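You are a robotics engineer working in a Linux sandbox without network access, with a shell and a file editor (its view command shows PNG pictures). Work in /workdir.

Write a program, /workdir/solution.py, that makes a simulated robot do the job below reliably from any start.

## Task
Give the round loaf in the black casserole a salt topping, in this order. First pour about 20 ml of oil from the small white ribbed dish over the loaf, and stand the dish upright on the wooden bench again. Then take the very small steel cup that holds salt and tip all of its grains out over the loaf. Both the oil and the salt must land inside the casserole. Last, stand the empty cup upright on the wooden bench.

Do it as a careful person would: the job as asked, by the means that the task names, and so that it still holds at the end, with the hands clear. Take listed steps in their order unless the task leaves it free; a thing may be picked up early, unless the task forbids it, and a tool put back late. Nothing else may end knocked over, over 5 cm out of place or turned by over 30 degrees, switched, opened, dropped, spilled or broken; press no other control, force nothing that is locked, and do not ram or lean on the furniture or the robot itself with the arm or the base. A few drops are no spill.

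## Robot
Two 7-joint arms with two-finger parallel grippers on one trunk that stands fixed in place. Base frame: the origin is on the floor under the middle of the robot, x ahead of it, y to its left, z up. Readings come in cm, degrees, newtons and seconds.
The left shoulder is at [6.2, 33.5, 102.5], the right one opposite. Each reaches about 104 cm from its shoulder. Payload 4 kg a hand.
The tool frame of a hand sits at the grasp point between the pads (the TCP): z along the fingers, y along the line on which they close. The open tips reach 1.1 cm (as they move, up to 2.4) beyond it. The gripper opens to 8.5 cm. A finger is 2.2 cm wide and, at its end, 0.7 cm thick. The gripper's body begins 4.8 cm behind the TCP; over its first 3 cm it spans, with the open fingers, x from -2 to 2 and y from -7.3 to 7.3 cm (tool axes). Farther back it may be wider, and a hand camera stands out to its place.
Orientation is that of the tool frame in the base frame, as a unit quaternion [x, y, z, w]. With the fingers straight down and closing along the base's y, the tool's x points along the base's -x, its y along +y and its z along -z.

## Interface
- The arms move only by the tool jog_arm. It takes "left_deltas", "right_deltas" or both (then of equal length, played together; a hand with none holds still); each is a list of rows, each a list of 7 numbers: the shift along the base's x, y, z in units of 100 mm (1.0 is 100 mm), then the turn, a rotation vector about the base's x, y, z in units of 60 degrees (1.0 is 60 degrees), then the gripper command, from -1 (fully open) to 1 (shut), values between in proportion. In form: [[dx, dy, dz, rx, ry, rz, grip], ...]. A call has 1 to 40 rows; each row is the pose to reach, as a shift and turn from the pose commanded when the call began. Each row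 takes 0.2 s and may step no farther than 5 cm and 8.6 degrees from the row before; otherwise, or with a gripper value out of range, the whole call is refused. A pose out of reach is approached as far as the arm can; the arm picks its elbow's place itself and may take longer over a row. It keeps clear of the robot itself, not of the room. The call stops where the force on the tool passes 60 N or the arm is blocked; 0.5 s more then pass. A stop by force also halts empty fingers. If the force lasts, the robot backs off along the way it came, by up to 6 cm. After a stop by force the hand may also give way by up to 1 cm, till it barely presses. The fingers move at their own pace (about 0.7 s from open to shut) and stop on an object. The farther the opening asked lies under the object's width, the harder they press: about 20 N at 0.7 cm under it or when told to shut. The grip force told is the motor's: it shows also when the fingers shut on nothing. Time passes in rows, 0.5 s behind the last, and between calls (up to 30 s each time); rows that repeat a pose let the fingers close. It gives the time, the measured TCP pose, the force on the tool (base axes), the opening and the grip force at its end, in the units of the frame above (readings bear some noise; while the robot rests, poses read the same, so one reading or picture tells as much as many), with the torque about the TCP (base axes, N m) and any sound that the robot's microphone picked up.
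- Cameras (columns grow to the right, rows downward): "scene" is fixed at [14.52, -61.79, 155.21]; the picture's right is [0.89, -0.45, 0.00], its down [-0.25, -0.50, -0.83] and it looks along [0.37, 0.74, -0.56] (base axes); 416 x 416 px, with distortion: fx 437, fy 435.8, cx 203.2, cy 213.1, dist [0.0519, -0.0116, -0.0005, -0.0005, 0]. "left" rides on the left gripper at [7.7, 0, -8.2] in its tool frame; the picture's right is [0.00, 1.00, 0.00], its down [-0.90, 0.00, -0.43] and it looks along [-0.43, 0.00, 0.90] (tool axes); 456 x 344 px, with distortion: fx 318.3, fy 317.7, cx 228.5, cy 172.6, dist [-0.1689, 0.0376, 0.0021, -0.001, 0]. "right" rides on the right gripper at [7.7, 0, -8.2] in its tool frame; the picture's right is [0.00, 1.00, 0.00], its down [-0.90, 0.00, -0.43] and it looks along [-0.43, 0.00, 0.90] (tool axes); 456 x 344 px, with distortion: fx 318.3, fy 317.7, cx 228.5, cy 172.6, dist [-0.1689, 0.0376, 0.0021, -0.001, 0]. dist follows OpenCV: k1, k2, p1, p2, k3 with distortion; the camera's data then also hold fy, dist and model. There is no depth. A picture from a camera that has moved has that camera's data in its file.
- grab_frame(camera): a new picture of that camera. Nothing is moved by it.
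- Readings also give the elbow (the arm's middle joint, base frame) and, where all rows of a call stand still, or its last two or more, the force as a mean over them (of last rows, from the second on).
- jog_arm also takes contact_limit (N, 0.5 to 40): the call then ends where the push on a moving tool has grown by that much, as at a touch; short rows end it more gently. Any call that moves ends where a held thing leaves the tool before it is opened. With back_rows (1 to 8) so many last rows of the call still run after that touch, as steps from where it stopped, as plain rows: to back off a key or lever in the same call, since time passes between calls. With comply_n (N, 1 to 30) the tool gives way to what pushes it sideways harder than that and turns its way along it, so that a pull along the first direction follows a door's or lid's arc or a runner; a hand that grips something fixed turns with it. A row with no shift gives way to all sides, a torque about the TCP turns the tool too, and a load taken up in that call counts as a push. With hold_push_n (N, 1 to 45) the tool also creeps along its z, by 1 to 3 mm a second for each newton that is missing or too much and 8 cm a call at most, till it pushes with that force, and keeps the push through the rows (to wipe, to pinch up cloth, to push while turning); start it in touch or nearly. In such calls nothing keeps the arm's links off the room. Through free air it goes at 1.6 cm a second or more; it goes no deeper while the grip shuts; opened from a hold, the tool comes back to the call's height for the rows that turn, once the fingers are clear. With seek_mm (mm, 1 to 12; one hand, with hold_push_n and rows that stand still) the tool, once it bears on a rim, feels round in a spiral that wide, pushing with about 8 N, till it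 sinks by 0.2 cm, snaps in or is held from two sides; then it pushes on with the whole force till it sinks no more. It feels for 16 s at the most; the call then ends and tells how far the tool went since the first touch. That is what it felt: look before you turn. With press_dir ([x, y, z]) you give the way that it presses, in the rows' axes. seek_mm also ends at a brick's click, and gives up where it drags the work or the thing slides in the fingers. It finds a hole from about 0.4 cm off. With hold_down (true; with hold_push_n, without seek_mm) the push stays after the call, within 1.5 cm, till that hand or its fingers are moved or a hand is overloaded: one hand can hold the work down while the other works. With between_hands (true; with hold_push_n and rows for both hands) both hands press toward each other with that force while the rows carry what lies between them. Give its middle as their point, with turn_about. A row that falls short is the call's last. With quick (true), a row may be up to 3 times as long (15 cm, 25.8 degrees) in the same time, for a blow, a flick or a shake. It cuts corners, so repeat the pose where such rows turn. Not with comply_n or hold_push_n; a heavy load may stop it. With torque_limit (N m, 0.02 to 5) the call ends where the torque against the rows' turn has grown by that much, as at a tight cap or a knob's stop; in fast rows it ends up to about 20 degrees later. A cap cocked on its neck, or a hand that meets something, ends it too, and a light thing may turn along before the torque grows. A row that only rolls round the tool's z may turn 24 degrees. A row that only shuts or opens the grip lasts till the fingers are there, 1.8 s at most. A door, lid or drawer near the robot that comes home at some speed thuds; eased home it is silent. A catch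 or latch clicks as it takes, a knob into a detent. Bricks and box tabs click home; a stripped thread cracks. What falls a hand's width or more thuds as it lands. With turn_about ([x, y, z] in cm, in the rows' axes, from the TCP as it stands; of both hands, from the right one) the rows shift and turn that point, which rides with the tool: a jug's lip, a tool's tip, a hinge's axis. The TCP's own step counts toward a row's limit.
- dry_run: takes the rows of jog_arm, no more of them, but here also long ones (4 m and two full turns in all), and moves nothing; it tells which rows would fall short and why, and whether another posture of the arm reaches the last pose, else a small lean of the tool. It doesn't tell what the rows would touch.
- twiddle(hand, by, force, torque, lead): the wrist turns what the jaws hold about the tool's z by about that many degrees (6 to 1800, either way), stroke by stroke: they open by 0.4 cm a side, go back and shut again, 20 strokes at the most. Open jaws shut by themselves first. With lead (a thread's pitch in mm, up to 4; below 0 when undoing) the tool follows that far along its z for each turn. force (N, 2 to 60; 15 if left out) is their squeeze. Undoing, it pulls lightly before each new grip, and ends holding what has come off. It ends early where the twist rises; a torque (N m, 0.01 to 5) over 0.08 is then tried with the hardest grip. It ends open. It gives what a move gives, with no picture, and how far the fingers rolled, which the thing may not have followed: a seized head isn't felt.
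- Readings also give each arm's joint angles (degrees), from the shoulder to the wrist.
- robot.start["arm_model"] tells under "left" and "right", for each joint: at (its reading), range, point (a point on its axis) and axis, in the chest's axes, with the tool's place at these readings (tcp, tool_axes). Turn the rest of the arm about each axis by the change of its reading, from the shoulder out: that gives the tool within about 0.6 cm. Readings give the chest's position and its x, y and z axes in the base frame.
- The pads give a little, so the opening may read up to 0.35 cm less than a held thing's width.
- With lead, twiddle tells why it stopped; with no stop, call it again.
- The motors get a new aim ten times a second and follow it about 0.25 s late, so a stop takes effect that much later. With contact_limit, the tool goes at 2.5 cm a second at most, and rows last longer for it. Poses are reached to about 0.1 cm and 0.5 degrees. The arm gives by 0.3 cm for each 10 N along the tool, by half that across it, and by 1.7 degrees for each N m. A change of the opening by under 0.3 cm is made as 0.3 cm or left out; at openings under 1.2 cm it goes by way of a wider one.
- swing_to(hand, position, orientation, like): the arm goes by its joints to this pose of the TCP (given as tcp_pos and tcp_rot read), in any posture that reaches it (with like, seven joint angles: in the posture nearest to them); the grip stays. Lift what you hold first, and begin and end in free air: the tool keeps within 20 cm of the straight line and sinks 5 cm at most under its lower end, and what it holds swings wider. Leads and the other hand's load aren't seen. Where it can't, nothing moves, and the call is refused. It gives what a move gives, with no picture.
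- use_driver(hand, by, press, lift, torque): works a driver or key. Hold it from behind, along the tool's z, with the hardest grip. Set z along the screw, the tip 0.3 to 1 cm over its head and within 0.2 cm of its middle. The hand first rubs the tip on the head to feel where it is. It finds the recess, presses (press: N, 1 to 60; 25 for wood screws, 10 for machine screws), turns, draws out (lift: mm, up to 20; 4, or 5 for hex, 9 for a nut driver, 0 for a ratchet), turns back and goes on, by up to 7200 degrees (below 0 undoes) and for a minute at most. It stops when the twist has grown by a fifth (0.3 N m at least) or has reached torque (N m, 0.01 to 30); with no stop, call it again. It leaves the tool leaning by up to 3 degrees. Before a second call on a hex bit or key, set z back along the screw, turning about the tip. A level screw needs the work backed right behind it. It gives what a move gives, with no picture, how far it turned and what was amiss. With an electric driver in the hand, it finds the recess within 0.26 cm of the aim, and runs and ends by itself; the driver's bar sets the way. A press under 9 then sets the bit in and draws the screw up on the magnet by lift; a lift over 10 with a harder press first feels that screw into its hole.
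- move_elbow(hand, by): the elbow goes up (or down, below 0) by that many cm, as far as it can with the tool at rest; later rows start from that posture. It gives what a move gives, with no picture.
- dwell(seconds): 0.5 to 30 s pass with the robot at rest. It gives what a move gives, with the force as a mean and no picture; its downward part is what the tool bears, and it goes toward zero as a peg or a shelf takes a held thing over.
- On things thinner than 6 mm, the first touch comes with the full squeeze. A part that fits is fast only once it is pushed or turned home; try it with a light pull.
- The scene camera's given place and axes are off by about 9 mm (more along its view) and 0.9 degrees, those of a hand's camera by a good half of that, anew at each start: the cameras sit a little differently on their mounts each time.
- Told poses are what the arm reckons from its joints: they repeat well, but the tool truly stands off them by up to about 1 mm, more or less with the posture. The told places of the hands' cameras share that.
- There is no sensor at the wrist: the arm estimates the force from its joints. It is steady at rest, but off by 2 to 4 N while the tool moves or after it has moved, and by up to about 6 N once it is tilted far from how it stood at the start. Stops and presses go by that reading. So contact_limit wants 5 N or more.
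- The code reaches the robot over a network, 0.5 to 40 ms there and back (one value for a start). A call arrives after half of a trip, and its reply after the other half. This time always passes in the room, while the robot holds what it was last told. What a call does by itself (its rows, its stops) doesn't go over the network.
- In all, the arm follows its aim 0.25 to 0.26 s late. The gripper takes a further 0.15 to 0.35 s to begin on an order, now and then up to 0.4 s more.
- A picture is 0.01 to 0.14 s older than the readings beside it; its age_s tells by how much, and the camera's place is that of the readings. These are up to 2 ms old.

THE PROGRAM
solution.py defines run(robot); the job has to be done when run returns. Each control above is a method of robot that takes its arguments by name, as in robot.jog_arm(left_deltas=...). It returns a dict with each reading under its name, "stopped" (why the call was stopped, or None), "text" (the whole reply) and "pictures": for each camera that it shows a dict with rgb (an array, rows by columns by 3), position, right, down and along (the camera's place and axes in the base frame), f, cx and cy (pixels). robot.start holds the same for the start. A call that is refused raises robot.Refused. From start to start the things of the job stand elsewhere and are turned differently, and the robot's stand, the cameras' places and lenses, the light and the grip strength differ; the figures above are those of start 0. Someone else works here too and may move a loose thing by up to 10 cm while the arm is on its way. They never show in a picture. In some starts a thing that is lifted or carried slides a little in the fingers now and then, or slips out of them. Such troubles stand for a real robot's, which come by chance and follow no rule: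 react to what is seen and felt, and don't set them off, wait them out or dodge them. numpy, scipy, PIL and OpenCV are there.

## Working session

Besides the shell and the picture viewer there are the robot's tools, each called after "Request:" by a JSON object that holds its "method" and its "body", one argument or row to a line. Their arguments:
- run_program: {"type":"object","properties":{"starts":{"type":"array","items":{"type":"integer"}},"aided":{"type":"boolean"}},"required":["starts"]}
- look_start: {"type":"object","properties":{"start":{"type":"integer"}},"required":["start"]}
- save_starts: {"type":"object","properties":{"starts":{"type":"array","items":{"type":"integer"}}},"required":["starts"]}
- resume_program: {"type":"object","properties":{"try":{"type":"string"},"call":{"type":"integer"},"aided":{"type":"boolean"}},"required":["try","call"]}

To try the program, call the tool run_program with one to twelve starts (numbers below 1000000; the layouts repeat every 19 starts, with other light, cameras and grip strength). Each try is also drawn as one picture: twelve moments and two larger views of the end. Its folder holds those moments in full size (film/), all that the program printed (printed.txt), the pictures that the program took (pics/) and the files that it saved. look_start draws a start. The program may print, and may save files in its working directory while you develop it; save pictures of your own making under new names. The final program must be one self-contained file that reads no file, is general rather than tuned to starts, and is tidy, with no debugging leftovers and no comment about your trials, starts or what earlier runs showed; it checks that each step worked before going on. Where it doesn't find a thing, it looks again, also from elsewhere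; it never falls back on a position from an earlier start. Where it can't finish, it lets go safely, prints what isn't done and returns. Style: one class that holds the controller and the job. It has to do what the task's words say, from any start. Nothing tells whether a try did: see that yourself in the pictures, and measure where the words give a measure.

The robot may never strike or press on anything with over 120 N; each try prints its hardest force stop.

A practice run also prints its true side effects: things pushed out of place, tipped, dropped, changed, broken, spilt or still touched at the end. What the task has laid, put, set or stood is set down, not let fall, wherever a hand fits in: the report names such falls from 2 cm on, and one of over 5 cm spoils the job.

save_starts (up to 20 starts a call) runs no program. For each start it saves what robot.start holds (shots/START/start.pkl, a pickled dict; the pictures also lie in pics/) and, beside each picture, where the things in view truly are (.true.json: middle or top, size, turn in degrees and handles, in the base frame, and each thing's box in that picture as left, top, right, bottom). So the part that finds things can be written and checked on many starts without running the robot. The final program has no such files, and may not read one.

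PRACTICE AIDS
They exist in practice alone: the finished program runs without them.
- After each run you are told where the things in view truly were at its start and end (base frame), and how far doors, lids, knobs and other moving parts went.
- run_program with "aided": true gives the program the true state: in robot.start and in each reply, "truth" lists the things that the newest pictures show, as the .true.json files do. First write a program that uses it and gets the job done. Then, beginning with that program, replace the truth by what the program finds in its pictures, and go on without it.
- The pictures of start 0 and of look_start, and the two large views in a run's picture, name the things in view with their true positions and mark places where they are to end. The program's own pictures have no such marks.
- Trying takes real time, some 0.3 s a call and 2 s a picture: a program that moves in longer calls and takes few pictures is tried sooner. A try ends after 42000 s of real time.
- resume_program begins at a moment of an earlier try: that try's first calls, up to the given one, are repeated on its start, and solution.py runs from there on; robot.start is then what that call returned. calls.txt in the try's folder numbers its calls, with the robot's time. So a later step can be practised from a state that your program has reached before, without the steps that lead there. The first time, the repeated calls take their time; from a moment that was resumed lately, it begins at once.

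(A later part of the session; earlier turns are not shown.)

```bash
cd /workdir && ls dev && wc -l dev/geo.py dev/vis1.py dev/vis2.py dev/vis3.py dev/job.py dev/spy.py dev/e9.py && cat dev/geo.py dev/vis1.py
```

```text
base.py
cal0.npy
cam.py
dv.py
e1.py
e2.py
e3.py
e4.py
e5.py
e6.py
e7.py
e8.py
e9.py
geo.py
job.py
mk.sh
old
ps.py
sheet.py
sheet0.png
sheet1.png
sheet2.png
sheet3.png
sheet4.png
spy.py
sum.sh
summ.py
t1.py
t10.py
t11.py
t12.py
t13.py
t14.py
t15.py
t16.py
t17.py
t18.py
t19.py
t2.py
t20.py
t21.py
t22.py
t23.py
t3.py
t4.py
t5.py
t6.py
t7.py
t8.py
t9.py
truths.py
v.png
v2.png
vis1.py
vis2.py
vis3.py
  187 dev/geo.py
   72 dev/vis1.py
   93 dev/vis2.py
  138 dev/vis3.py
  577 dev/job.py
   66 dev/spy.py
   31 dev/e9.py
 1164 total
from itertools import product
from types import SimpleNamespace

import cv2
import numpy as np
from scipy import ndimage
from scipy.optimize import brentq, least_squares
from scipy.spatial.transform import Rotation

UP = np.array([0.0, 0.0, 1.0])


# ---------------------------------------------------------------- geometry

def unit(v):
    v = np.asarray(v, float)
    return v / np.linalg.norm(v, axis=-1, keepdims=True)


def turn(axis, degrees):
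    """Rotation matrix for a turn about an axis."""
    return Rotation.from_rotvec(unit(axis) * np.radians(degrees)).as_matrix()


def small_turn(vector):
    """Rotation matrix for a rotation vector in degrees."""
    return Rotation.from_rotvec(vector, degrees=True).as_matrix()


def heading(azimuth):
    """Level unit vector(s) for an azimuth in degrees."""
    a = np.radians(azimuth)
    return np.stack([np.cos(a), np.sin(a), np.zeros_like(a)], -1)


def azimuth_of(v):
    return np.degrees(np.arctan2(v[1], v[0]))


def angle_between(a, b):
    return np.degrees(np.arccos(np.clip(unit(a) @ unit(b), -1, 1)))


def spokes(axis, count):
    """Radial and tangential unit vectors round an axis."""
    first = unit(np.cross([0.1, 1, 0], axis))
    radial = heading(np.arange(count) * 360 / count)[:, :2] @ [first, np.cross(axis, first)]
    return radial, np.cross(axis, radial)


def turn_onto(a, b):
    """The smallest turn that takes direction a to direction b."""
    return turn(np.cross(a, b) + 1e-12, angle_between(a, b))


def tool_axes(azimuth, lean=0.0, roll=0.0):
    """Fingers lean from straight down toward the azimuth; unrolled, the camera is on that side."""
    ahead, c, s = heading(azimuth), np.cos(np.radians(lean)), np.sin(np.radians(lean))
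    x, z = ahead * c + UP * s, ahead * s - UP * c
    return np.c_[x, np.cross(z, x), z] @ turn(UP, roll)


def tip_reach(opening):
    """How far the finger tips stand beyond the TCP; they swing on 5.7 cm links."""
    return np.sqrt(5.7 ** 2 - (opening / 2 - 0.6) ** 2) - 3.3


def shifted(pose, by):
    return pose[0] + by, pose[1]


def pose_with(point, place, axes):
    """The pose with these axes that brings a point of the tool frame to a place."""
    return place - axes @ point, axes


def glide(start, end, step, swing):
    """Poses from start to end, easing in and out, at most step cm and swing degrees apart."""
    shift, spin = end[0] - start[0], Rotation.from_matrix(end[1] @ start[1].T).as_rotvec(degrees=True)
    count = int(1.3 * max(np.linalg.norm(shift) / step, np.linalg.norm(spin) / swing)) + 1
    t = np.arange(1, count + 1) / count
    return [(start[0] + s * shift, small_turn(s * spin) @ start[1]) for s in 0.4 * t + 0.6 * t * t * (3 - 2 * t)]


# ---------------------------------------------------------------- pictures

def make_view(picture, mount=np.zeros(6)):
    """A picture with its camera; mount corrects the camera's place and turn, in its own axes."""
    axes = np.array([picture["right"], picture["down"], picture["along"]], float)
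    lens = np.array([[picture["f"], 0, picture["cx"]],
                     [0, picture.get("fy", picture["f"]), picture["cy"]], [0, 0, 1]])
    return SimpleNamespace(
        rgb=np.asarray(picture["rgb"]), lens=lens, dist=np.array(picture.get("dist", [0.0] * 5), float),
        eye=np.array(picture["position"], float) + mount[:3] @ axes, axes=small_turn(mount[3:]) @ axes)


def project(view, points):
    """Pixels of base-frame points; points well outside the field of view get far-off pixels."""
    c = (np.asarray(points, float) - view.eye) @ view.axes.T
    depth = np.maximum(c[..., 2], 1e-3)
    x, y = c[..., 0] / depth, c[..., 1] / depth
    r = np.minimum(x * x + y * y, 2.0)
    k1, k2, p1, p2, k3 = view.dist
    gain = 1 + r * (k1 + r * (k2 + r * k3))
    u = x * gain + 2 * p1 * np.clip(x * y, -1, 1) + p2 * (r + 2 * np.minimum(x * x, 2))
    v = y * gain + 2 * p2 * np.clip(x * y, -1, 1) + p1 * (r + 2 * np.minimum(y * y, 2))
    return np.stack([u * view.lens[0, 0] + view.lens[0, 2], v * view.lens[1, 1] + view.lens[1, 2]], -1)


def rays(view, pixels):
    stop = (cv2.TERM_CRITERIA_COUNT, 15, 0)
    flat = cv2.undistortPointsIter(np.asarray(pixels, float).reshape(-1, 1, 2), view.lens, view.dist,
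                                   None, None, stop).reshape(-1, 2)
    return unit(np.c_[flat, np.ones(len(flat))] @ view.axes)


def on_level(view, pixels, z):
    """Where the pixels' rays meet the level plane at height z."""
    d = rays(view, pixels)
    return view.eye + d * ((z - view.eye[2]) / d[:, 2])[:, None]


def in_picture(view, pixels, border=2):
    h, w = view.rgb.shape[:2]
    u, v = pixels[..., 0], pixels[..., 1]
    return (u >= border) & (u <= w - 1 - border) & (v >= border) & (v <= h - 1 - border)


def sample(image, pixels):
    return ndimage.map_coordinates(image, [pixels[..., 1], pixels[..., 0]], order=1, mode="nearest",
                                   output=float)


def shown(view, pixels):
    return in_picture(view, pixels) & (sample(view.hidden, pixels) < 0.5)


def snap(image, pixels, normals, reach, past_glints=False):
    """Move each pixel along its normal to the steepest rise of the image; also give that slope."""
    steps = np.arange(-reach - 2, reach + 2.01, 0.5)
    profiles = sample(image, pixels[:, None] + steps[None, :, None] * normals[:, None])
    if past_glints:
        profiles = np.minimum.accumulate(profiles[:, ::-1], axis=1)[:, ::-1]
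    slope = 2 * ndimage.gaussian_filter1d(profiles, 1.6, axis=1, order=1)
    rows, best = np.arange(len(pixels)), 4 + slope[:, 4:-4].argmax(1)
    a, b, c = slope[rows, best - 1], slope[rows, best], slope[rows, best + 1]
    peak = (b >= a) & (b >= c)
    shift = steps[best] + np.where(peak, 0.25 * (a - c) / np.minimum(a - 2 * b + c, -1e-6), 0)
    return pixels + shift[:, None] * normals, np.where(peak, b, 0)


def outline_normals(view, points, tangents, outward):
    """Pixels of points on an outline, and the outline's unit normals there, on the outward side."""
    pixels = project(view, points)
    along = unit(project(view, points + 0.01 * tangents) - pixels + 1e-12)
    normals = along[:, ::-1] * [1, -1]
    side = np.sign(((project(view, points + 0.01 * outward) - pixels) * normals).sum(1) + 1e-12)
    return pixels, normals * side[:, None]


def circle_scores(view, image, centres, axes, radius):
    """For each of these circles, how steadily the image rises outward along it."""
    radial = spokes(np.mean(axes, axis=0), 60)[0]
    radial = unit(radial - (axes @ radial.T)[..., None] * axes[:, None])
    inner, outer = (project(view, centres[:, None] + (radius + gap) * radial) for gap in (-0.08, 0.08))
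    rise = np.tanh((sample(image, outer) - sample(image, inner)) / 15)
    return ((rise - 0.15) * shown(view, outer)).sum(1)


def fit_ring(views, images, centre, axis, radius, doubt, reaches):
    """Fit a circle's centre to edges where the images rise outward; also give the share that fits."""
    radial, tangents = spokes(axis, 120)
    ring, x = centre + radius * radial, np.zeros(3)
    for reach in reaches:
        found = []
        for view, image in zip(views, images):
            pixels, normals = outline_normals(view, ring + x, tangents, radial)
            edges, strength = snap(image, pixels, normals, reach)
            shows = shown(view, pixels)
            found.append((view, edges, normals, shows & (strength > 2), shows.sum()))

        def misfit(y):
            return np.concatenate([((project(view, ring + y) - edges) * normals).sum(1)[good]
                                   for view, edges, normals, good, _ in found])

        x = least_squares(lambda y: np.r_[misfit(y), 2 * y / doubt], x, loss="cauchy").x
    return centre + x, (np.abs(misfit(x)) < 2).sum() / max(sum(f[4] for f in found), 50)


# ---------------------------------------------------------------- the hand in its own picture

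def pad_edges(opening):
    """Points on the finger pads' edges (tool frame), their directions and their brighter sides."""
    face, tip = opening / 2 - 0.08, tip_reach(opening)
    lines = [([1.0, face + 0.26, tip], [1.0, face + 0.7, tip], [0, 0, 1], 5),
             ([0.8, face, tip], [-0.55, face, tip], [0, -1, 1], 10),
             ([-0.9, face, tip - 0.6], [-0.9, face, tip - 2.6], [-1, -1, 0], 12),
             ([1.0, face + 0.3, tip - 0.3], [1.0, face + 0.3, tip - 3.1], [0, 1, 0], 12),
             ([1.0, face + 0.4, tip - 3.48], [1.0, face + 0.7, tip - 3.48], [0, 0, 1], 4)]
    rows = [np.r_[point, unit(np.subtract(b, a)), bright] * np.tile([1, side, 1], 3)
            for side in (-1, 1) for a, b, bright, count in lines for point in np.linspace(a, b, count)]
    return np.hsplit(np.array(rows), 3)


def fit_mount(picture, tcp, axes, opening):
    """How the hand's camera sits off its told place, from the open pads; None if they don't show."""
    points, tangents, bright = (part @ axes.T for part in pad_edges(opening))
    points = points + tcp
    view = make_view(picture)
    red = view.rgb[..., 0].astype(np.float32)
    normals = outline_normals(view, points, tangents, bright)[1]
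    slopes = [ndimage.gaussian_filter(red, 1.6, order=order) for order in ((0, 1), (1, 0))]
    shifts = np.mgrid[-1.2:1.21:0.08, -1.2:1.21:0.08, -2:2.01:0.2].reshape(3, -1).T
    pixels = project(view, points - (shifts @ view.axes)[:, None])
    rise = sum(sample(slopes[k], pixels) * normals[:, k] for k in (0, 1))
    mount = np.r_[shifts[np.tanh(rise / 5).sum(1).argmax()], 0, 0, 0]
    for reach in (4, 2.5, 2):
        pixels, normals = outline_normals(make_view(picture, mount), points, tangents, bright)
        edges, strength = snap(red, pixels, normals, reach)

        def misfit(m):
            return ((project(make_view(picture, m), points) - edges) * normals).sum(1)[strength > 2.5]

        mount = least_squares(lambda m: np.r_[misfit(m), m / [0.6, 0.6, 1.0, 0.6, 0.6, 0.6]], mount,
                              loss="soft_l1", f_scale=0.6).x
    return mount if (np.abs(misfit(mount)) < 1).sum() > 0.65 * len(points) else None


def finger_blocks(opening):
    """Corner points (tool frame) of convex blocks that cover the fingers and their links."""
    half, tip = opening / 2, tip_reach(opening)
    sections = [(1.1, [(half, tip), (half + 0.75, tip), (half + 0.75, tip - 4), (half, tip - 4)]),
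                (0.8, [(half + 0.5, tip - 0.8), (half + 1.35, tip - 1.3), (half + 1.35, tip - 4.2),
                       (half + 0.5, tip - 4.2)]),
                (1.9, [(half + 0.1, tip - 4.1), (half + 1.2, tip - 4.1), (half + 1.3, tip - 4.8),
                       (2.0, -6.6), (0.4, -6.6)]),
                (1.35, [(half + 1.0, tip - 4.0), (half + 2.5, tip - 4.1), (half + 3.0, tip - 4.5),
                        (6.8, tip - 9), (6.8, tip - 10), (3, -8)])]
    return [np.array([(x, side * y, z) for x in (-width, width) for y, z in outline])
            for side in (-1, 1) for width, outline in sections]


def finger_mask(view, tcp, axes, opening, margin=5):
    """Pixels that the hand's own fingers may hide."""
    mask = np.zeros(view.rgb.shape[:2], np.uint8)
    for block in finger_blocks(opening):
        share = np.linspace(0, 1, 5)[:, None, None, None]
        points = (share * block[:, None] + (1 - share) * block[None]).reshape(-1, 3)
        pixels = project(view, tcp + points @ axes.T)
        cv2.fillConvexPoly(mask, cv2.convexHull(np.clip(pixels, -2000, 2000).astype(np.int32)), 1)
    return cv2.dilate(mask, np.ones((2 * margin + 1,) * 2, np.uint8)) > 0


def hand_points(opening):
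    """Points on the outside of the hand, its camera and the wrist (tool frame)."""
    wrist = [3.9 * heading(np.arange(0, 360, 30)) + z * UP for z in range(-31, -6, 3)]
    boxes = [((6.5, 9.8), (-2, 2), (-8, -11)), ((3.6, 8), (-4.6, 0, 4.6), (-13.4, -16.4)),
             ((-5.5,), (-2, 2), (-8, -11.7))]
    return np.vstack(finger_blocks(opening) + wrist + [list(product(*box)) for box in boxes])
```

```bash
cd /workdir && cat dev/vis2.py dev/vis3.py
```

```text
# ---------------------------------------------------------------- the oil dish

DISH_RIM, DISH_BEAD, DISH_HEIGHT, DISH_FLOOR = 4.25, 0.25, 4.6, 3.75
DISH_WALL = ([-DISH_FLOOR, -1.1, -0.7, 0.0], [3.75, 3.88, 4.0, 4.05])


def wall_radius(z):
    """Inner radius of the dish at a height counted from its top."""
    return np.interp(z, *DISH_WALL)


def oil_volume(depth, tilt=0.0):
    """Millilitres under a surface that crosses the dish's axis `depth` below its top."""
    z = -DISH_FLOOR * (np.arange(1000) + 0.5) / 1000
    r = wall_radius(z)
    cut = np.clip((z + depth) / max(np.tan(np.radians(tilt)), 1e-3) / r, -1, 1)
    return float((r * r * (np.arccos(cut) - cut * np.sqrt(1 - cut * cut))).mean() * DISH_FLOOR)


def level_for(volume, tilt):
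    """The depth at which that much oil stands in the dish."""
    return brentq(lambda depth: oil_volume(depth, tilt) - max(volume, 0.1), -5, 20)


def tilt_that_keeps(volume):
    """The tilt at which the dish runs over until that much oil is left in it."""
    return brentq(lambda tilt: oil_volume(3.75 * np.tan(np.radians(tilt)), tilt) - max(volume, 3), 0, 85)


def dish_outlines(view, top, axis, depth):
    """The rim's outer edge and the oil's edge: points, and which of them the camera can see."""
    radial, _ = spokes(axis, 120)
    bead = top - DISH_BEAD * axis + DISH_RIM * radial
    sight = unit(bead - view.eye)
    out, down = (sight * radial).sum(1), -sight @ axis
    rim = bead + DISH_BEAD * unit(radial * down[:, None] + axis * out[:, None])
    z = np.full(len(radial), -depth)
    for _ in range(3):
        z = -depth - wall_radius(z) * radial[:, 2] / axis[2]
    oil = top + z[:, None] * axis + wall_radius(z)[:, None] * radial
    shows = (z > 0.15 - DISH_FLOOR) & (z < -0.3) & (out > 0.1)
    return (rim, out > -0.06), (oil, shows)


def oil_depth(view, top, axis):
    """Rough depth of the oil: where the far wall, followed downward, first turns dark."""
    depths = np.arange(1.2, DISH_FLOOR, 0.04)
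    outlines = [dish_outlines(view, top, axis, depth)[1] for depth in depths]
    pixels = project(view, [points for points, _ in outlines])
    clear = shown(view, pixels).all(0) & outlines[len(depths) // 2][1]
    darkest = np.minimum.accumulate(sample(view.rgb[..., 2], pixels[:, clear]), axis=0).sum(1)
    return depths[ndimage.gaussian_filter1d(darkest, 2, order=1).argmin()]


def fit_dish(view, state, doubt, reaches):
    """Fit the numbers x in state(x) = (top, axis, oil depth) to the edges of the rim and of the oil.

    doubt tells how far from zero each number may be; reaches how many pixels each pass searches.
    """
    blue = view.rgb[..., 2].astype(np.float32)
    x, doubt = np.zeros(len(doubt)), np.array(doubt)
    for reach in reaches:
        radial, tangents = spokes(state(x)[1], 120)
        found = []
        for (points, shows), is_oil in zip(dish_outlines(view, *state(x)), (False, True)):
            pixels, normals = outline_normals(view, points, tangents, radial)
            edges, strength = snap(blue if is_oil else -blue, pixels, normals, reach, past_glints=is_oil)
            shows &= shown(view, pixels)
            found.append((edges, normals, shows & (strength > 2.5), shows.sum()))

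        def misfits(y):
            return [((project(view, points) - edges) * normals).sum(1)[good]
                    for (points, _), (edges, normals, good, _) in zip(dish_outlines(view, *state(y)), found)]

        def cost(y):
            misfit = np.concatenate(misfits(y))
            return np.r_[misfit / (1 + misfit ** 2) ** 0.25, 2 * y / doubt]

        x = least_squares(cost, x, x_scale=doubt).x
    support = [(np.abs(m) < 1.5).sum() / max(f[3], 20) for m, f in zip(misfits(x), found)]
    top, axis, depth = state(x)
    return SimpleNamespace(x=x, top=top, depth=depth, rim_support=support[0], oil_support=support[1],
                           volume=oil_volume(depth, angle_between(axis, UP)))


def fit_standing_dish(view, guess, height_doubt):
    """Fit an upright dish: first its rim alone, then with the oil in it."""
    size, doubt = view.lens[0, 0] / np.linalg.norm(guess - view.eye), [1, 1, height_doubt]
    top = fit_dish(view, lambda x: (guess + x, UP, 3 * DISH_FLOOR), doubt, (0.7 * size, 0.35 * size, 3)).top
    depth = oil_depth(view, top, UP)
    return fit_dish(view, lambda x: (top + x[:3], UP, depth + x[3]), doubt + [0.5], (4, 3, 2.5))


# ---------------------------------------------------------------- things on the bench

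POT_RIM, POT_HEIGHT = 12.1, 11.1
CUP_RIM, CUP_HEIGHT = 2.68, 3.1
CELL = 0.3
PLAN = np.mgrid[10:90:CELL, -80:80:CELL].transpose(1, 2, 0)


def tints(rgb):
    """Redness, yellowness and brightness of each pixel, as logarithms."""
    r, g, b = np.log(cv2.GaussianBlur(rgb, (0, 0), 1.0).astype(np.float32) + 4).transpose(2, 0, 1)
    return np.stack([r - g, g - b, g])


def wood_tint(rgb):
    """The tint of the bench in a picture that shows much of it."""
    red, yellow, bright = tint = tints(rgb)
    likely = (yellow > 0.35) & (red > 0.08) & (bright > np.median(bright)) & (rgb[..., 0] < 250)
    return np.median(tint[:, likely], axis=1)


def sort_colours(view, wood):
    """Mark the view's pixels as grey, oil or wood, judged against this camera's wood colour."""
    red, yellow, bright = tints(view.rgb) - wood[:, None, None]
    view.yellow = 100 * yellow
    view.grey = yellow < -0.25
    view.oil = (yellow > -0.15) & (red < -0.12) & (bright < 0.0) & (view.rgb[..., 0] < 240)
    view.wood = ~view.grey & ~view.oil & (bright > -0.9) & (red < 0.2)


def warmth(view):
    """Red less blue: near zero on steel and its glints, high on wood, bread and cream enamel."""
    return view.rgb[..., 0].astype(np.float32) - view.rgb[..., 2]


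def hide_drum(view, top, axis, radius, height):
    """Add a held round thing to what hides the bench in a view."""
    ring = top + (radius + 0.4) * spokes(axis, 24)[0]
    pixels = np.clip(project(view, np.r_[ring, ring - height * axis]), -2000, 2000).astype(np.int32)
    view.hidden = cv2.fillConvexPoly(view.hidden.astype(np.uint8), cv2.convexHull(pixels), 1) > 0


def plan_view(view, z, *masks):
    """Masks of the picture laid on the level plane at height z; the first result is what is seen."""
    pixels = project(view, np.dstack([PLAN, np.full(PLAN.shape[:2], z)])).astype(np.float32)
    seen, *laid = (cv2.remap(mask.astype(np.float32), pixels, None, cv2.INTER_LINEAR)
                   for mask in (~view.hidden, *masks))
    return [seen] + [layer * seen for layer in laid]


def ring_share(layer, seen, inner, outer):
    """For each cell, the share of the ring round it that the layer covers."""
    n = int(outer / CELL)
    r = CELL * np.hypot(*np.mgrid[-n:n + 1, -n:n + 1])
    ring = ((r >= inner) & (r <= outer)).astype(np.float32)
    covered, visible = (cv2.filter2D(m, -1, ring / ring.sum(), borderType=cv2.BORDER_CONSTANT)
                        for m in (layer, seen))
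    return covered / np.maximum(visible, 0.6)


def best_cells(score, z, least):
    """Up to three places where a score peaks, the best first."""
    peaks = np.argwhere((score > least) & (score == ndimage.maximum_filter(score, 15)))
    peaks = sorted(peaks, key=lambda cell: -score[tuple(cell)])[:3]
    return [np.r_[PLAN[tuple(cell)], z] for cell in peaks]


def find_pot(views, heights):
    """The middle of the casserole's rim, or None: a pale ring of that size with no wood in it."""
    best, centre = 0.25, None
    for z in heights:
        seen, grey, wood = np.mean([plan_view(view, z, view.grey, view.wood) for view in views], axis=0)
        score = (ring_share(grey, seen, POT_RIM - 1.2, POT_RIM - 0.2) - ring_share(wood, seen, 6, POT_RIM - 1)
                 - ring_share(grey, seen, POT_RIM + 0.4, POT_RIM + 1.4))
        if score.max() > best:
            best, centre = score.max(), best_cells(score, z, 0)[0]
    if centre is None:
        return None
    centre, support = fit_ring(views, [view.yellow for view in views], centre, UP, POT_RIM, 1.5, (9, 6, 4, 3))
    DEBUG.append(('pot', best, support))
    return centre if support > 0.35 else None


def find_handles(views, pot):
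    """The direction in which the casserole's two black handles lie."""
    azimuths = np.arange(0, 360, 3)
    points = pot + 14.6 * heading(azimuths) - 1.2 * UP
    dark = sum((sample(view.rgb[..., 0], project(view, points)) < 70) & shown(view, project(view, points))
               for view in views)
    both_ends = ndimage.gaussian_filter1d(dark.reshape(2, -1).sum(0).astype(float), 4, mode="wrap")
    return heading(azimuths[both_ends.argmax()])


def find_cup(view, bench):
    """The cup with the middle of its rim as top, or None: a small grey disc with wood round it."""
    z = bench + CUP_HEIGHT
    seen, grey, wood = plan_view(view, z, view.grey, view.wood)
    score = ring_share(grey, seen, 0, CUP_RIM - 0.4) * ring_share(wood, seen, CUP_RIM + 0.2, CUP_RIM + 1.0)
    for guess in best_cells(score, z, 0.35):
        size = view.lens[0, 0] / np.linalg.norm(guess - view.eye)
        top, support = fit_ring([view], [warmth(view)], guess, UP, CUP_RIM, np.array([1, 1, 0.4]),
                                (0.6 * size, 0.3 * size, 3, 3))
        DEBUG.append(('cup', score.max(), support))
        if support > 0.6 and abs(top[2] - z) < 1.2:
            return SimpleNamespace(top=top)
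    return None


def find_dish(view, bench):
    """The dish as fit_dish gives it, or None: a white ring round oil, with wood outside."""
    z = bench + DISH_HEIGHT
    seen, grey, wood, oil = plan_view(view, z, view.grey, view.wood, view.oil)
    score = (ring_share(grey, seen, DISH_RIM - 0.3, DISH_RIM + 0.2)
             * ring_share(wood, seen, DISH_RIM + 0.5, DISH_RIM + 1.2)
             * np.minimum(ring_share(oil, seen, 0, DISH_RIM - 0.6) / 0.15, 1))
    for guess in best_cells(score, z, 0.15):
        dish = fit_standing_dish(view, guess, 0.4)
        DEBUG.append(('dish', score.max(), dish.rim_support, dish.oil_support))
        if dish.rim_support > 0.6 and abs(dish.top[2] - z) < 1.2:
            return dish
    return None


def grains_left(view, top, axis):
    """Whether pale specks of a grain's size show in the dark inside of the tipped cup."""
    shifts = np.mgrid[-1.5:1.51:0.15, -1.5:1.51:0.15].reshape(2, -1).T @ view.axes[:2]
    bright = view.rgb.max(2).astype(np.float32)
    top = top + shifts[circle_scores(view, bright, top + shifts, 0 * shifts + axis, CUP_RIM).argmax()]
    top = fit_ring([view], [bright], top, axis, CUP_RIM, 0.5, (6, 4, 3))[0]
    inside = np.zeros(bright.shape, np.uint8)
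    cv2.fillConvexPoly(inside, project(view, top + (CUP_RIM - 0.25) * spokes(axis, 48)[0]).astype(np.int32), 1)
    pale = cv2.GaussianBlur(view.rgb, (0, 0), 1.0).min(2) * inside
    grain, heap = (cv2.getStructuringElement(cv2.MORPH_ELLIPSE, (size, size)) for size in (7, 31))
    specks = cv2.morphologyEx(cv2.morphologyEx(pale, cv2.MORPH_OPEN, grain), cv2.MORPH_TOPHAT, heap)
    DEBUG.append(('specks', specks.max()))
    return specks.max() > 55
```

```bash
cd /workdir && sed -n 1,420p dev/job.py
```

```text
# ---------------------------------------------------------------- the job

OIL_ML = 20.0
DISH_SAG = 2.3                  # degrees by which the soft pads let the pinched dish droop
SIDES = {"left": 1, "right": -1}
CAMERA, WRIST = np.array([7.7, 0, -8.2]), np.array([0, 0, -31.0])
TALLEST, TRAVEL = 21.0, 26.0    # over the bench: the things that stand on it, the TCP on its way
TOUCH = 8.0                     # newtons that end a move near the bench
SLIDE = 0.7                     # cm that a thing may slide in the fingers before it is taken anew


class SaltTopping:
    """Pours oil, then salt, over the loaf. A RuntimeError means that the job can't go on."""

    def __init__(self, robot):
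        self.robot, self.now = robot, robot.start
        self.jaws = dict.fromkeys(SIDES, -1.0)
        self.mount, self.wood = {}, {}
        self.pot = self.handles = self.bench = None
        self.bare_bench = np.zeros(PLAN.shape[:2], bool)
        self.grip = None
        self.undone = ["pour the oil", "stand the dish on the bench", "tip out the salt",
                       "stand the cup on the bench"]

    def run(self):
        try:
            dish, cup = self.take_stock()
            self.do_oil(dish)
            self.do_salt(cup)
        except (RuntimeError, self.robot.Refused) as trouble:
            print(f"Stopping: {trouble}")
            self.let_go_safely()
        print("Not done: " + "; ".join(self.undone) if self.undone else "Done.")

    def tick_off(self, step):
        if step in self.undone:
            self.undone.remove(step)

    # ------------------------------------------------------------ moving

    def pose(self, hand):
        return np.array(self.now[hand + "_tcp_pos"]), Rotation.from_quat(self.now[hand + "_tcp_rot"]).as_matrix()

    def opening(self, hand):
        return self.now[hand + "_grip_width"]

    def rows(self, hand, poses):
        place, axes = self.pose(hand)
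        rows, last = [], np.zeros(3)
        for position, orientation in poses:
            spin = Rotation.from_matrix(orientation @ axes.T).as_rotvec(degrees=True)
            last = min(spin, spin - 360 * unit(spin + 1e-9), key=lambda s: np.linalg.norm(s - last))
            rows.append([float(v) for v in (*(position - place) / 10, *last / 60, self.jaws[hand])])
        return {hand + "_deltas": rows}

    def is_at(self, hand, pose):
        place, axes = self.pose(hand)
        off = Rotation.from_matrix(axes @ pose[1].T).magnitude()
        return np.linalg.norm(place - pose[0]) < 0.6 and np.degrees(off) < 2.5

    def play(self, hand, poses, **options):
        """Run through poses that lie a row apart; whether the hand got to the last."""
        for first in range(0, len(poses), 40):
            part = poses[first:first + 40]
            self.now = self.robot.jog_arm(**self.rows(hand, part), **options)
            if self.now["stopped"] or not self.is_at(hand, part[-1]):
                return False
        return True

    def move(self, hand, *goals, step=4.0, swing=7.5, **options):
        """Go straight to one goal after the other; whether the hand got to the last."""
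        for goal in goals:
            for _ in range(2):
                arrived = self.play(hand, glide(self.pose(hand), goal, step, swing) + [goal], **options)
                if arrived or self.now["stopped"]:
                    break
            if not arrived:
                return False
        return True

    def must_move(self, hand, *goals, **options):
        if not self.move(hand, *goals, **options):
            raise RuntimeError(f"the {hand} hand didn't get where it was sent ({self.now['stopped']})")

    def reachable(self, hand, poses):
        shoulder = np.array([6.2, 33.5 * SIDES[hand], 102.5])
        if not all(24.5 < np.linalg.norm(place + axes @ WRIST - shoulder) < 73 for place, axes in poses):
            return False
        return not any("fall short" in key for key in self.robot.dry_run(**self.rows(hand, poses)))

    def set_jaws(self, hand, opening):
        self.jaws[hand] = float(np.clip((4.3 - opening) / 4.24, -1, 1))
        self.play(hand, [self.pose(hand)] * 3)

    def overhead(self, pose):
        """The pose lifted or lowered to the height at which the hands travel."""
        return shifted(pose, (self.bench + TRAVEL - pose[0][2]) * UP)

    def park(self, hand):
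        place, axes = self.pose(hand)
        facing_forward = axes[0, 0] > -0.5
        rest = np.array([33.0, 42.0 * SIDES[hand], 123.0]), tool_axes(0, 20) if facing_forward else axes
        self.must_move(hand, (np.r_[place[:2], max(place[2], 115)], axes), rest)

    # ------------------------------------------------------------ looking

    def view_of(self, hand, picture):
        view = make_view(picture, self.mount[hand])
        view.hidden = finger_mask(view, *self.pose(hand), self.opening(hand))
        sort_colours(view, self.wood[hand])
        return view

    def look(self, hand):
        return self.view_of(hand, self.robot.grab_frame(camera=hand)["pictures"][hand])

    def look_down(self, hand, place, height=36.5):
        """A picture from straight above a place."""
        here, axes = self.pose(hand)
        if axes[0, 0] < -0.5:
            self.must_move(hand, (np.r_[36, 28 * SIDES[hand], here[2]], tool_axes(180 + 90 * SIDES[hand])))
        self.must_move(hand, pose_with(CAMERA, np.r_[place[:2], self.bench + height], tool_axes(0, 25)))
        return self.look(hand)

    def note_bare_bench(self, view):
        self.bare_bench |= plan_view(view, self.bench, view.wood)[1] > 0.6

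    def take_stock(self):
        """Calibrate the hand cameras, find the casserole, and give first guesses for dish and cup."""
        views = []
        for hand in SIDES:
            picture = self.robot.start["pictures"][hand]
            mount = fit_mount(picture, *self.pose(hand), self.opening(hand))
            self.mount[hand] = np.zeros(6) if mount is None else mount
            self.wood[hand] = wood_tint(picture["rgb"])
            views.append(self.view_of(hand, picture))
        for shift in ([0, 0, 5], [0, 12, 0], [0, -24, 0], None):
            self.pot = find_pot(views, np.arange(88, 109, 2.0))
            if self.pot is not None:
                break
            if shift is None:
                raise RuntimeError("the casserole isn't to be seen")
            for hand in SIDES if shift[1] > 0 else reversed(SIDES):
                self.move(hand, shifted(self.pose(hand), shift))
            views = [self.look(hand) for hand in SIDES]
        self.handles, self.bench = find_handles(views, self.pot), self.pot[2] - POT_HEIGHT
        for view in views:
            self.note_bare_bench(view)
        return [next((thing.top for thing in (find(view, self.bench) for view in order) if thing),
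                     self.pot + [-4, aside, 0])
                for find, order, aside in ((find_dish, views[::-1], -32), (find_cup, views, 22))]

    def search(self, find, guess, name):
        """Look for a thing from above, first at the guess; give the hand on its side, and the thing."""
        side = 1 if guess[1] > self.pot[1] else -1
        places = [guess] + [self.pot + [ahead, way * aside, 0] for way in (side, -side)
                            for ahead, aside in ((-6, 22), (2, 32), (-10, 36), (-2, 48), (-14, 6))]
        for place in places:
            for _ in range(3):
                hand, idle = ("left", "right") if place[1] > self.pot[1] else ("right", "left")
                if abs(self.pose(idle)[0][1]) < 40:
                    self.park(idle)
                view = self.look_down(hand, np.minimum(place, [self.pot[0] + 5, 80, 0]))
                self.note_bare_bench(view)
                thing = find(view, self.bench)
                if thing is None:
                    break
                if np.linalg.norm((thing.top - place)[:2]) < 5:
                    return hand, thing
                place = thing.top
        raise RuntimeError(f"{name} isn't to be seen standing on the bench")

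    def check_pot(self, hand, radius, height):
        """With the hand over the casserole, see where it stands now."""
        hover = self.pose(hand)
        for shift in ([0, 0, 0], [-3, 0, 7], [-3, 9, 7], [-3, -9, 7]):
            if any(shift):
                self.move(hand, shifted(hover, shift), step=2.0)
            view = self.look(hand)
            hide_drum(view, *self.held(), radius, height)
            pot = find_pot([view], [self.pot[2]])
            if pot is not None and abs(pot[2] - self.pot[2]) < 1.5:
                self.pot[:2] = pot[:2]
                return
        raise RuntimeError("the casserole isn't to be seen any more")

    # ------------------------------------------------------------ room for the hand

    def room_map(self, own_place, own_radius):
        """For each cell of the plan, the distance to the foot of the nearest other thing."""
        bare = ndimage.binary_opening(self.bare_bench, iterations=2)
        columns = np.flatnonzero(bare.any(0))
        edge = np.c_[bare[:, columns].argmax(0), columns].astype(np.float32)
        dx, dy, x0, y0 = cv2.fitLine(edge, cv2.DIST_L1, 0, 0.01, 0.01).ravel()
        x, y = np.indices(bare.shape)
        free = (self.bare_bench | (x < x0 + 4 + (y - y0) * dx / dy)
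                | (np.linalg.norm(PLAN - self.pot[:2], axis=2) < POT_RIM + 2.5)
                | (np.linalg.norm(PLAN - own_place[:2], axis=2) < own_radius + 1.2))
        return CELL * ndimage.distance_transform_edt(~ndimage.binary_opening(~free, iterations=3))

    def clearance(self, room, poses, opening):
        """Least distance of the hand from the casserole and from other things, which may flare."""
        outline = hand_points(opening)
        points = np.vstack([place + outline @ axes.T for place, axes in poses])
        height = points[:, 2] - self.bench
        others = sample(room, ((points[:, :2] - PLAN[0, 0]) / CELL)[:, ::-1]) - np.minimum(0.25 * height, 2.4)
        others = np.where(height > TALLEST, np.maximum(others, height - TALLEST), others)
        off = points - self.pot
        wall = np.linalg.norm(off[:, :2], axis=1) - POT_RIM - 0.1 - 0.08 * np.minimum(off[:, 2], 0)
        handles = np.hypot(np.abs(off @ self.handles) - 12.2,
                           np.maximum(np.abs(off @ np.cross(UP, self.handles)) - 2, 0)) - 3.4
        beside = np.minimum(wall, np.maximum(handles, -3.5 - off[:, 2]))
        pot = np.where(off[:, 2] > 0, np.hypot(np.maximum(beside, 0), off[:, 2]), beside)
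        return min(others.min(), pot.min())

    # ------------------------------------------------------------ taking and standing down

    def way_out(self, grip, at):
        """Poses from a thing on the bench up to the travel height."""
        lifted = shifted(at, UP)
        clear = shifted(lifted, grip.exit * 11 / grip.exit[2])
        return [at, lifted, shifted(lifted, 5 * grip.exit), clear, self.overhead(clear)]

    def choose_grip(self, hand, thing, grips, name):
        """Of the grips that the arm can reach, the one with most room and least awkwardness."""
        room = self.room_map(thing.top, grips[0].radius)
        for grip in grips:
            grip.way = self.way_out(grip, pose_with(grip.top, thing.top, grip.axes))
            swept = [pose for a, b in zip(grip.way, grip.way[1:]) for pose in [a] + glide(a, b, 4, 90)]
            grip.room = self.clearance(room, swept, grip.opening)
        for grip in sorted(grips, key=lambda g: g.awkward - min(g.room, 2.5)):
            if grip.room > -2 and self.reachable(hand, grip.way[::-1]):
                grip.hand, grip.axis, grip.home = hand, UP @ grip.axes, thing.top
                grip.taken = grip.top, grip.axis
                return grip
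        raise RuntimeError(f"there is no room to take {name}")

    def close_in(self, find, grips_for, guess, name):
        """Bring the open fingers round a thing, following it if it is moved; give it as last seen."""
        for _ in range(6):
            hand, thing = self.search(find, guess, name)
            grip = self.grip = self.choose_grip(hand, thing, grips_for(hand, thing), name)
            self.must_move(hand, grip.way[-1])
            self.set_jaws(hand, grip.opening)
            for stops, step in ((slice(3, 1, -1), 2.0), (slice(1, None, -1), 0.6)):
                arrived = self.move(hand, *grip.way[stops], step=step, contact_limit=TOUCH)
                seen = find(self.look(hand), self.bench)
                guess = seen.top if seen else guess
                if not arrived or seen is None or np.linalg.norm((seen.top - grip.home)[:2]) > 1.0:
                    break
                grip.home = seen.top
                grip.way = self.way_out(grip, pose_with(grip.top, seen.top, grip.axes))
            else:
                if self.move(hand, grip.way[0], step=0.3, contact_limit=TOUCH):
                    return seen
            self.back_out()
        raise RuntimeError(f"the fingers can't be brought round {name}")

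    def back_out(self):
        """Take the empty hand up along the way it came."""
        grip, self.grip = self.grip, None
        height = self.pose(grip.hand)[0][2]
        for pose in grip.way:
            if pose[0][2] > height + 0.3:
                self.move(grip.hand, pose, step=2.0)

    def holding(self):
        grip = self.grip
        return self.jaws[grip.hand] == 1 and grip.widths[0] < self.opening(grip.hand) < grip.widths[1]

    def held(self):
        """The top and the axis of the held thing in the base frame."""
        place, axes = self.pose(self.grip.hand)
        return place + axes @ self.grip.top, axes @ self.grip.axis

    def upright(self, swivel=0.0):
        """Tool axes at which the held thing is upright, swivelled from how it was taken."""
        grip = self.grip
        return turn(UP, swivel) @ turn_onto(grip.axes @ grip.axis, UP) @ grip.axes

    def carry(self, *goals, step=None):
        """Move at the held thing's pace; whether it is still held."""
        pace = self.grip.pace
        arrived = self.move(self.grip.hand, *goals, step=step or 4 * pace, swing=7.5 * pace ** 0.5)
        if self.holding() and not arrived:
            raise RuntimeError(f"the hand was held up on its way ({self.now['stopped']})")
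        return self.holding()

    def stand_down(self):
        """Take the held thing back the way it came until it bears on the bench, and open the fingers."""
        grip = self.grip
        hand, (place, axes) = grip.hand, self.pose(grip.hand)
        if place[2] > grip.way[2][0][2] + 2:
            if np.linalg.norm((place - grip.way[-1][0])[:2]) > 1:
                self.carry(self.overhead((place, axes)), grip.way[-1])
            self.carry(grip.way[3], grip.way[2])
        if self.holding():
            self.move(hand, grip.way[1], shifted(grip.way[0], -0.1 * UP), step=0.35, contact_limit=TOUCH)
        self.set_jaws(hand, grip.opening)

    def let_go_safely(self):
        try:
            if self.grip is not None:
                if self.holding():
                    self.stand_down()
                self.back_out()
        except (RuntimeError, self.robot.Refused) as trouble:
            print(f"The hand couldn't be cleared: {trouble}")

    # ------------------------------------------------------------ the oil

    def dish_grips(self, hand, dish):
        """Pinches of the dish's wall, as deep as the oil allows; it pours from the opposite side."""
        grips = []
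        for azimuth, side in product(range(-60, 91, 15), (1, -1)):
            azimuth *= -SIDES[hand]
            axes, ahead = tool_axes(azimuth, 25), heading(azimuth)
            deep = np.clip(dish.depth - 0.25, 1.5, 2.5)
            top = (4.15 * side * axes[:, 1] + ahead * (ahead @ axes @ [0, 0, 1.6])
                   + UP * (deep + UP @ axes @ [-1.1, 0, 2.4]))
            grips.append(SimpleNamespace(
                axes=axes, top=top @ axes, side=side, exit=UP, opening=3.4, widths=(0.25, 1.5),
                radius=DISH_RIM + DISH_BEAD, pace=0.5,
                awkward=abs(azimuth + 15 * SIDES[hand]) / 100 + 0.3 * (side * SIDES[hand] < 0)))
        return grips

    def calm_look(self):
        """A picture from the hand at the dish, once the oil has come to rest."""
        self.now = self.robot.dwell(seconds=1.5)
        return self.look(self.grip.hand)

    def measure_dish(self, top):
        """The standing dish from close by, or None; its height counts as known, so that readings compare."""
        dish = fit_standing_dish(self.calm_look(), top, 0.001)
        DEBUG.append(('measure', dish.rim_support, dish.oil_support, dish.volume))
        return dish if dish.rim_support > 0.5 and dish.oil_support > 0.4 else None

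    def lip_direction(self):
        """From the dish's middle to its pouring lip, in the tool frame."""
        axis = self.grip.axis
        return unit(np.cross(axis, np.cross([0, self.grip.side, 0], axis)))

    def dish_seated(self, seat):
        """Top and axis (tool frame) of a dish that has sagged, swung (degrees) and slid (cm) in the pinch."""
        (sag, swing, slide), (top, up), out = seat, self.grip.taken, np.array([0, self.grip.side, 0])
        lean, arm = small_turn(sag * np.cross(up, out) + swing * out), DISH_RIM * out + DISH_BEAD * up
        return top + lean @ arm - arm - slide * up, lean @ up

    def fit_held_dish(self, view, seat, depth, doubt):
        place, axes = self.pose(self.grip.hand)

        def state(x):
            top, axis = self.dish_seated(seat + x[:3])
            return place + axes @ top + [x[4], x[5], 0], axes @ axis, depth + x[3]

        return fit_dish(view, state, doubt + [0.04, 0.04], (5, 3, 2.5))

    def find_seat(self, volume):
        """See how the dish, with this much oil in it, sits in the fingers; gives the view, or None."""
        grip = self.grip
        view, (place, axes), depth = self.calm_look(), self.pose(grip.hand), level_for(volume, 0)
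        seats = np.array(list(product([DISH_SAG], range(-24, 25, 2), np.arange(-0.1, 2.2, 0.1))))
        tops, ups = np.array([self.dish_seated(seat) for seat in seats]).transpose(1, 0, 2) @ axes.T
        blue = view.rgb[..., 2].astype(np.float32)
        score = (circle_scores(view, -blue, place + tops - DISH_BEAD * ups, ups, DISH_RIM + DISH_BEAD)
                 + circle_scores(view, blue, place + tops - depth * ups, 0 * ups + UP, wall_radius(-depth))
                 - np.abs(seats - grip.seat) @ [0, 0.3, 3])
        seat = seats[score.argmax()]
        dish = self.fit_held_dish(view, seat, depth, [0.5, 3, 0.2, 0.005])
        DEBUG.append(('held dish', dish.rim_support, dish.oil_support, seat, seat + dish.x[:3], dish.x[3:]))
        if dish.rim_support < 0.5 or dish.oil_support < 0.3:
            return None
        grip.seat = seat + dish.x[:3]
        grip.top, grip.axis = self.dish_seated(grip.seat)
        return view

    def gauge(self, view):
        """Millilitres in the held dish, or None if it has shifted in the fingers."""
        dish = self.fit_held_dish(view, self.grip.seat, oil_depth(view, *self.held()), [0.2, 1.5, 0.08, 0.5])
        DEBUG.append(('gauge', dish.rim_support, dish.oil_support, dish.x, dish.volume))
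        steady = dish.rim_support > 0.5 and dish.oil_support > 0.4 and all(np.abs(dish.x[1:3]) < [2, 0.15])
        return dish.volume if steady else None

    def dish_tilted(self, swivel, tilt):
        """The pose that holds the dish's lip over the loaf at a tilt."""
        axes, lip = self.upright(swivel), self.lip_direction()
        out = axes @ lip
        return pose_with(self.grip.top + DISH_RIM * lip, self.pot - out + 5.5 * UP,
                         turn(np.cross(UP, out), tilt) @ axes)

    def dish_over_pot(self, swivel):
        """A pose from which the camera sees the casserole past the held dish."""
        axes = self.upright(swivel)
        return self.overhead(pose_with(CAMERA, self.pot + 2 * axes @ self.lip_direction(), axes))

    def plan_oil(self, steepest):
        """The swivel about the upright with which the arm can pour."""
        grip = self.grip
        facing = azimuth_of(grip.axes[:, 2])
        for azimuth in (20, 40, 0, 60, -20, 80, -40):
            swivel = -azimuth * SIDES[grip.hand] - facing
            poses = [self.dish_over_pot(swivel)] + [self.dish_tilted(swivel, t) for t in (0, 20, 35, steepest)]
            if self.reachable(grip.hand, poses):
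                return swivel
        raise RuntimeError("the arm can't reach over the loaf to pour the oil")

    def tip_dish(self, swivel, tilt):
        """Tilt the dish about its lip, let it run and level it again; whether it is still held."""
        down = np.r_[np.linspace(0, tilt - 10, 8)[1:], np.linspace(tilt - 10, tilt, 6)[1:], [tilt] * 20]
        level = self.dish_tilted(swivel, 0)
        if not (self.is_at(self.grip.hand, level) or self.carry(level)):
            return False
        for tilts in (down, np.r_[np.linspace(tilt, 0, 14)[1:], 0, 0]):
            if not self.play(self.grip.hand, [self.dish_tilted(swivel, t) for t in tilts]):
                return self.carry(level)
        return self.holding()

    def pour_from_dish(self, dish, wanted, fussy):
        """Lift the pinched dish and pour the wanted millilitres, or less if it has to be taken anew."""
```

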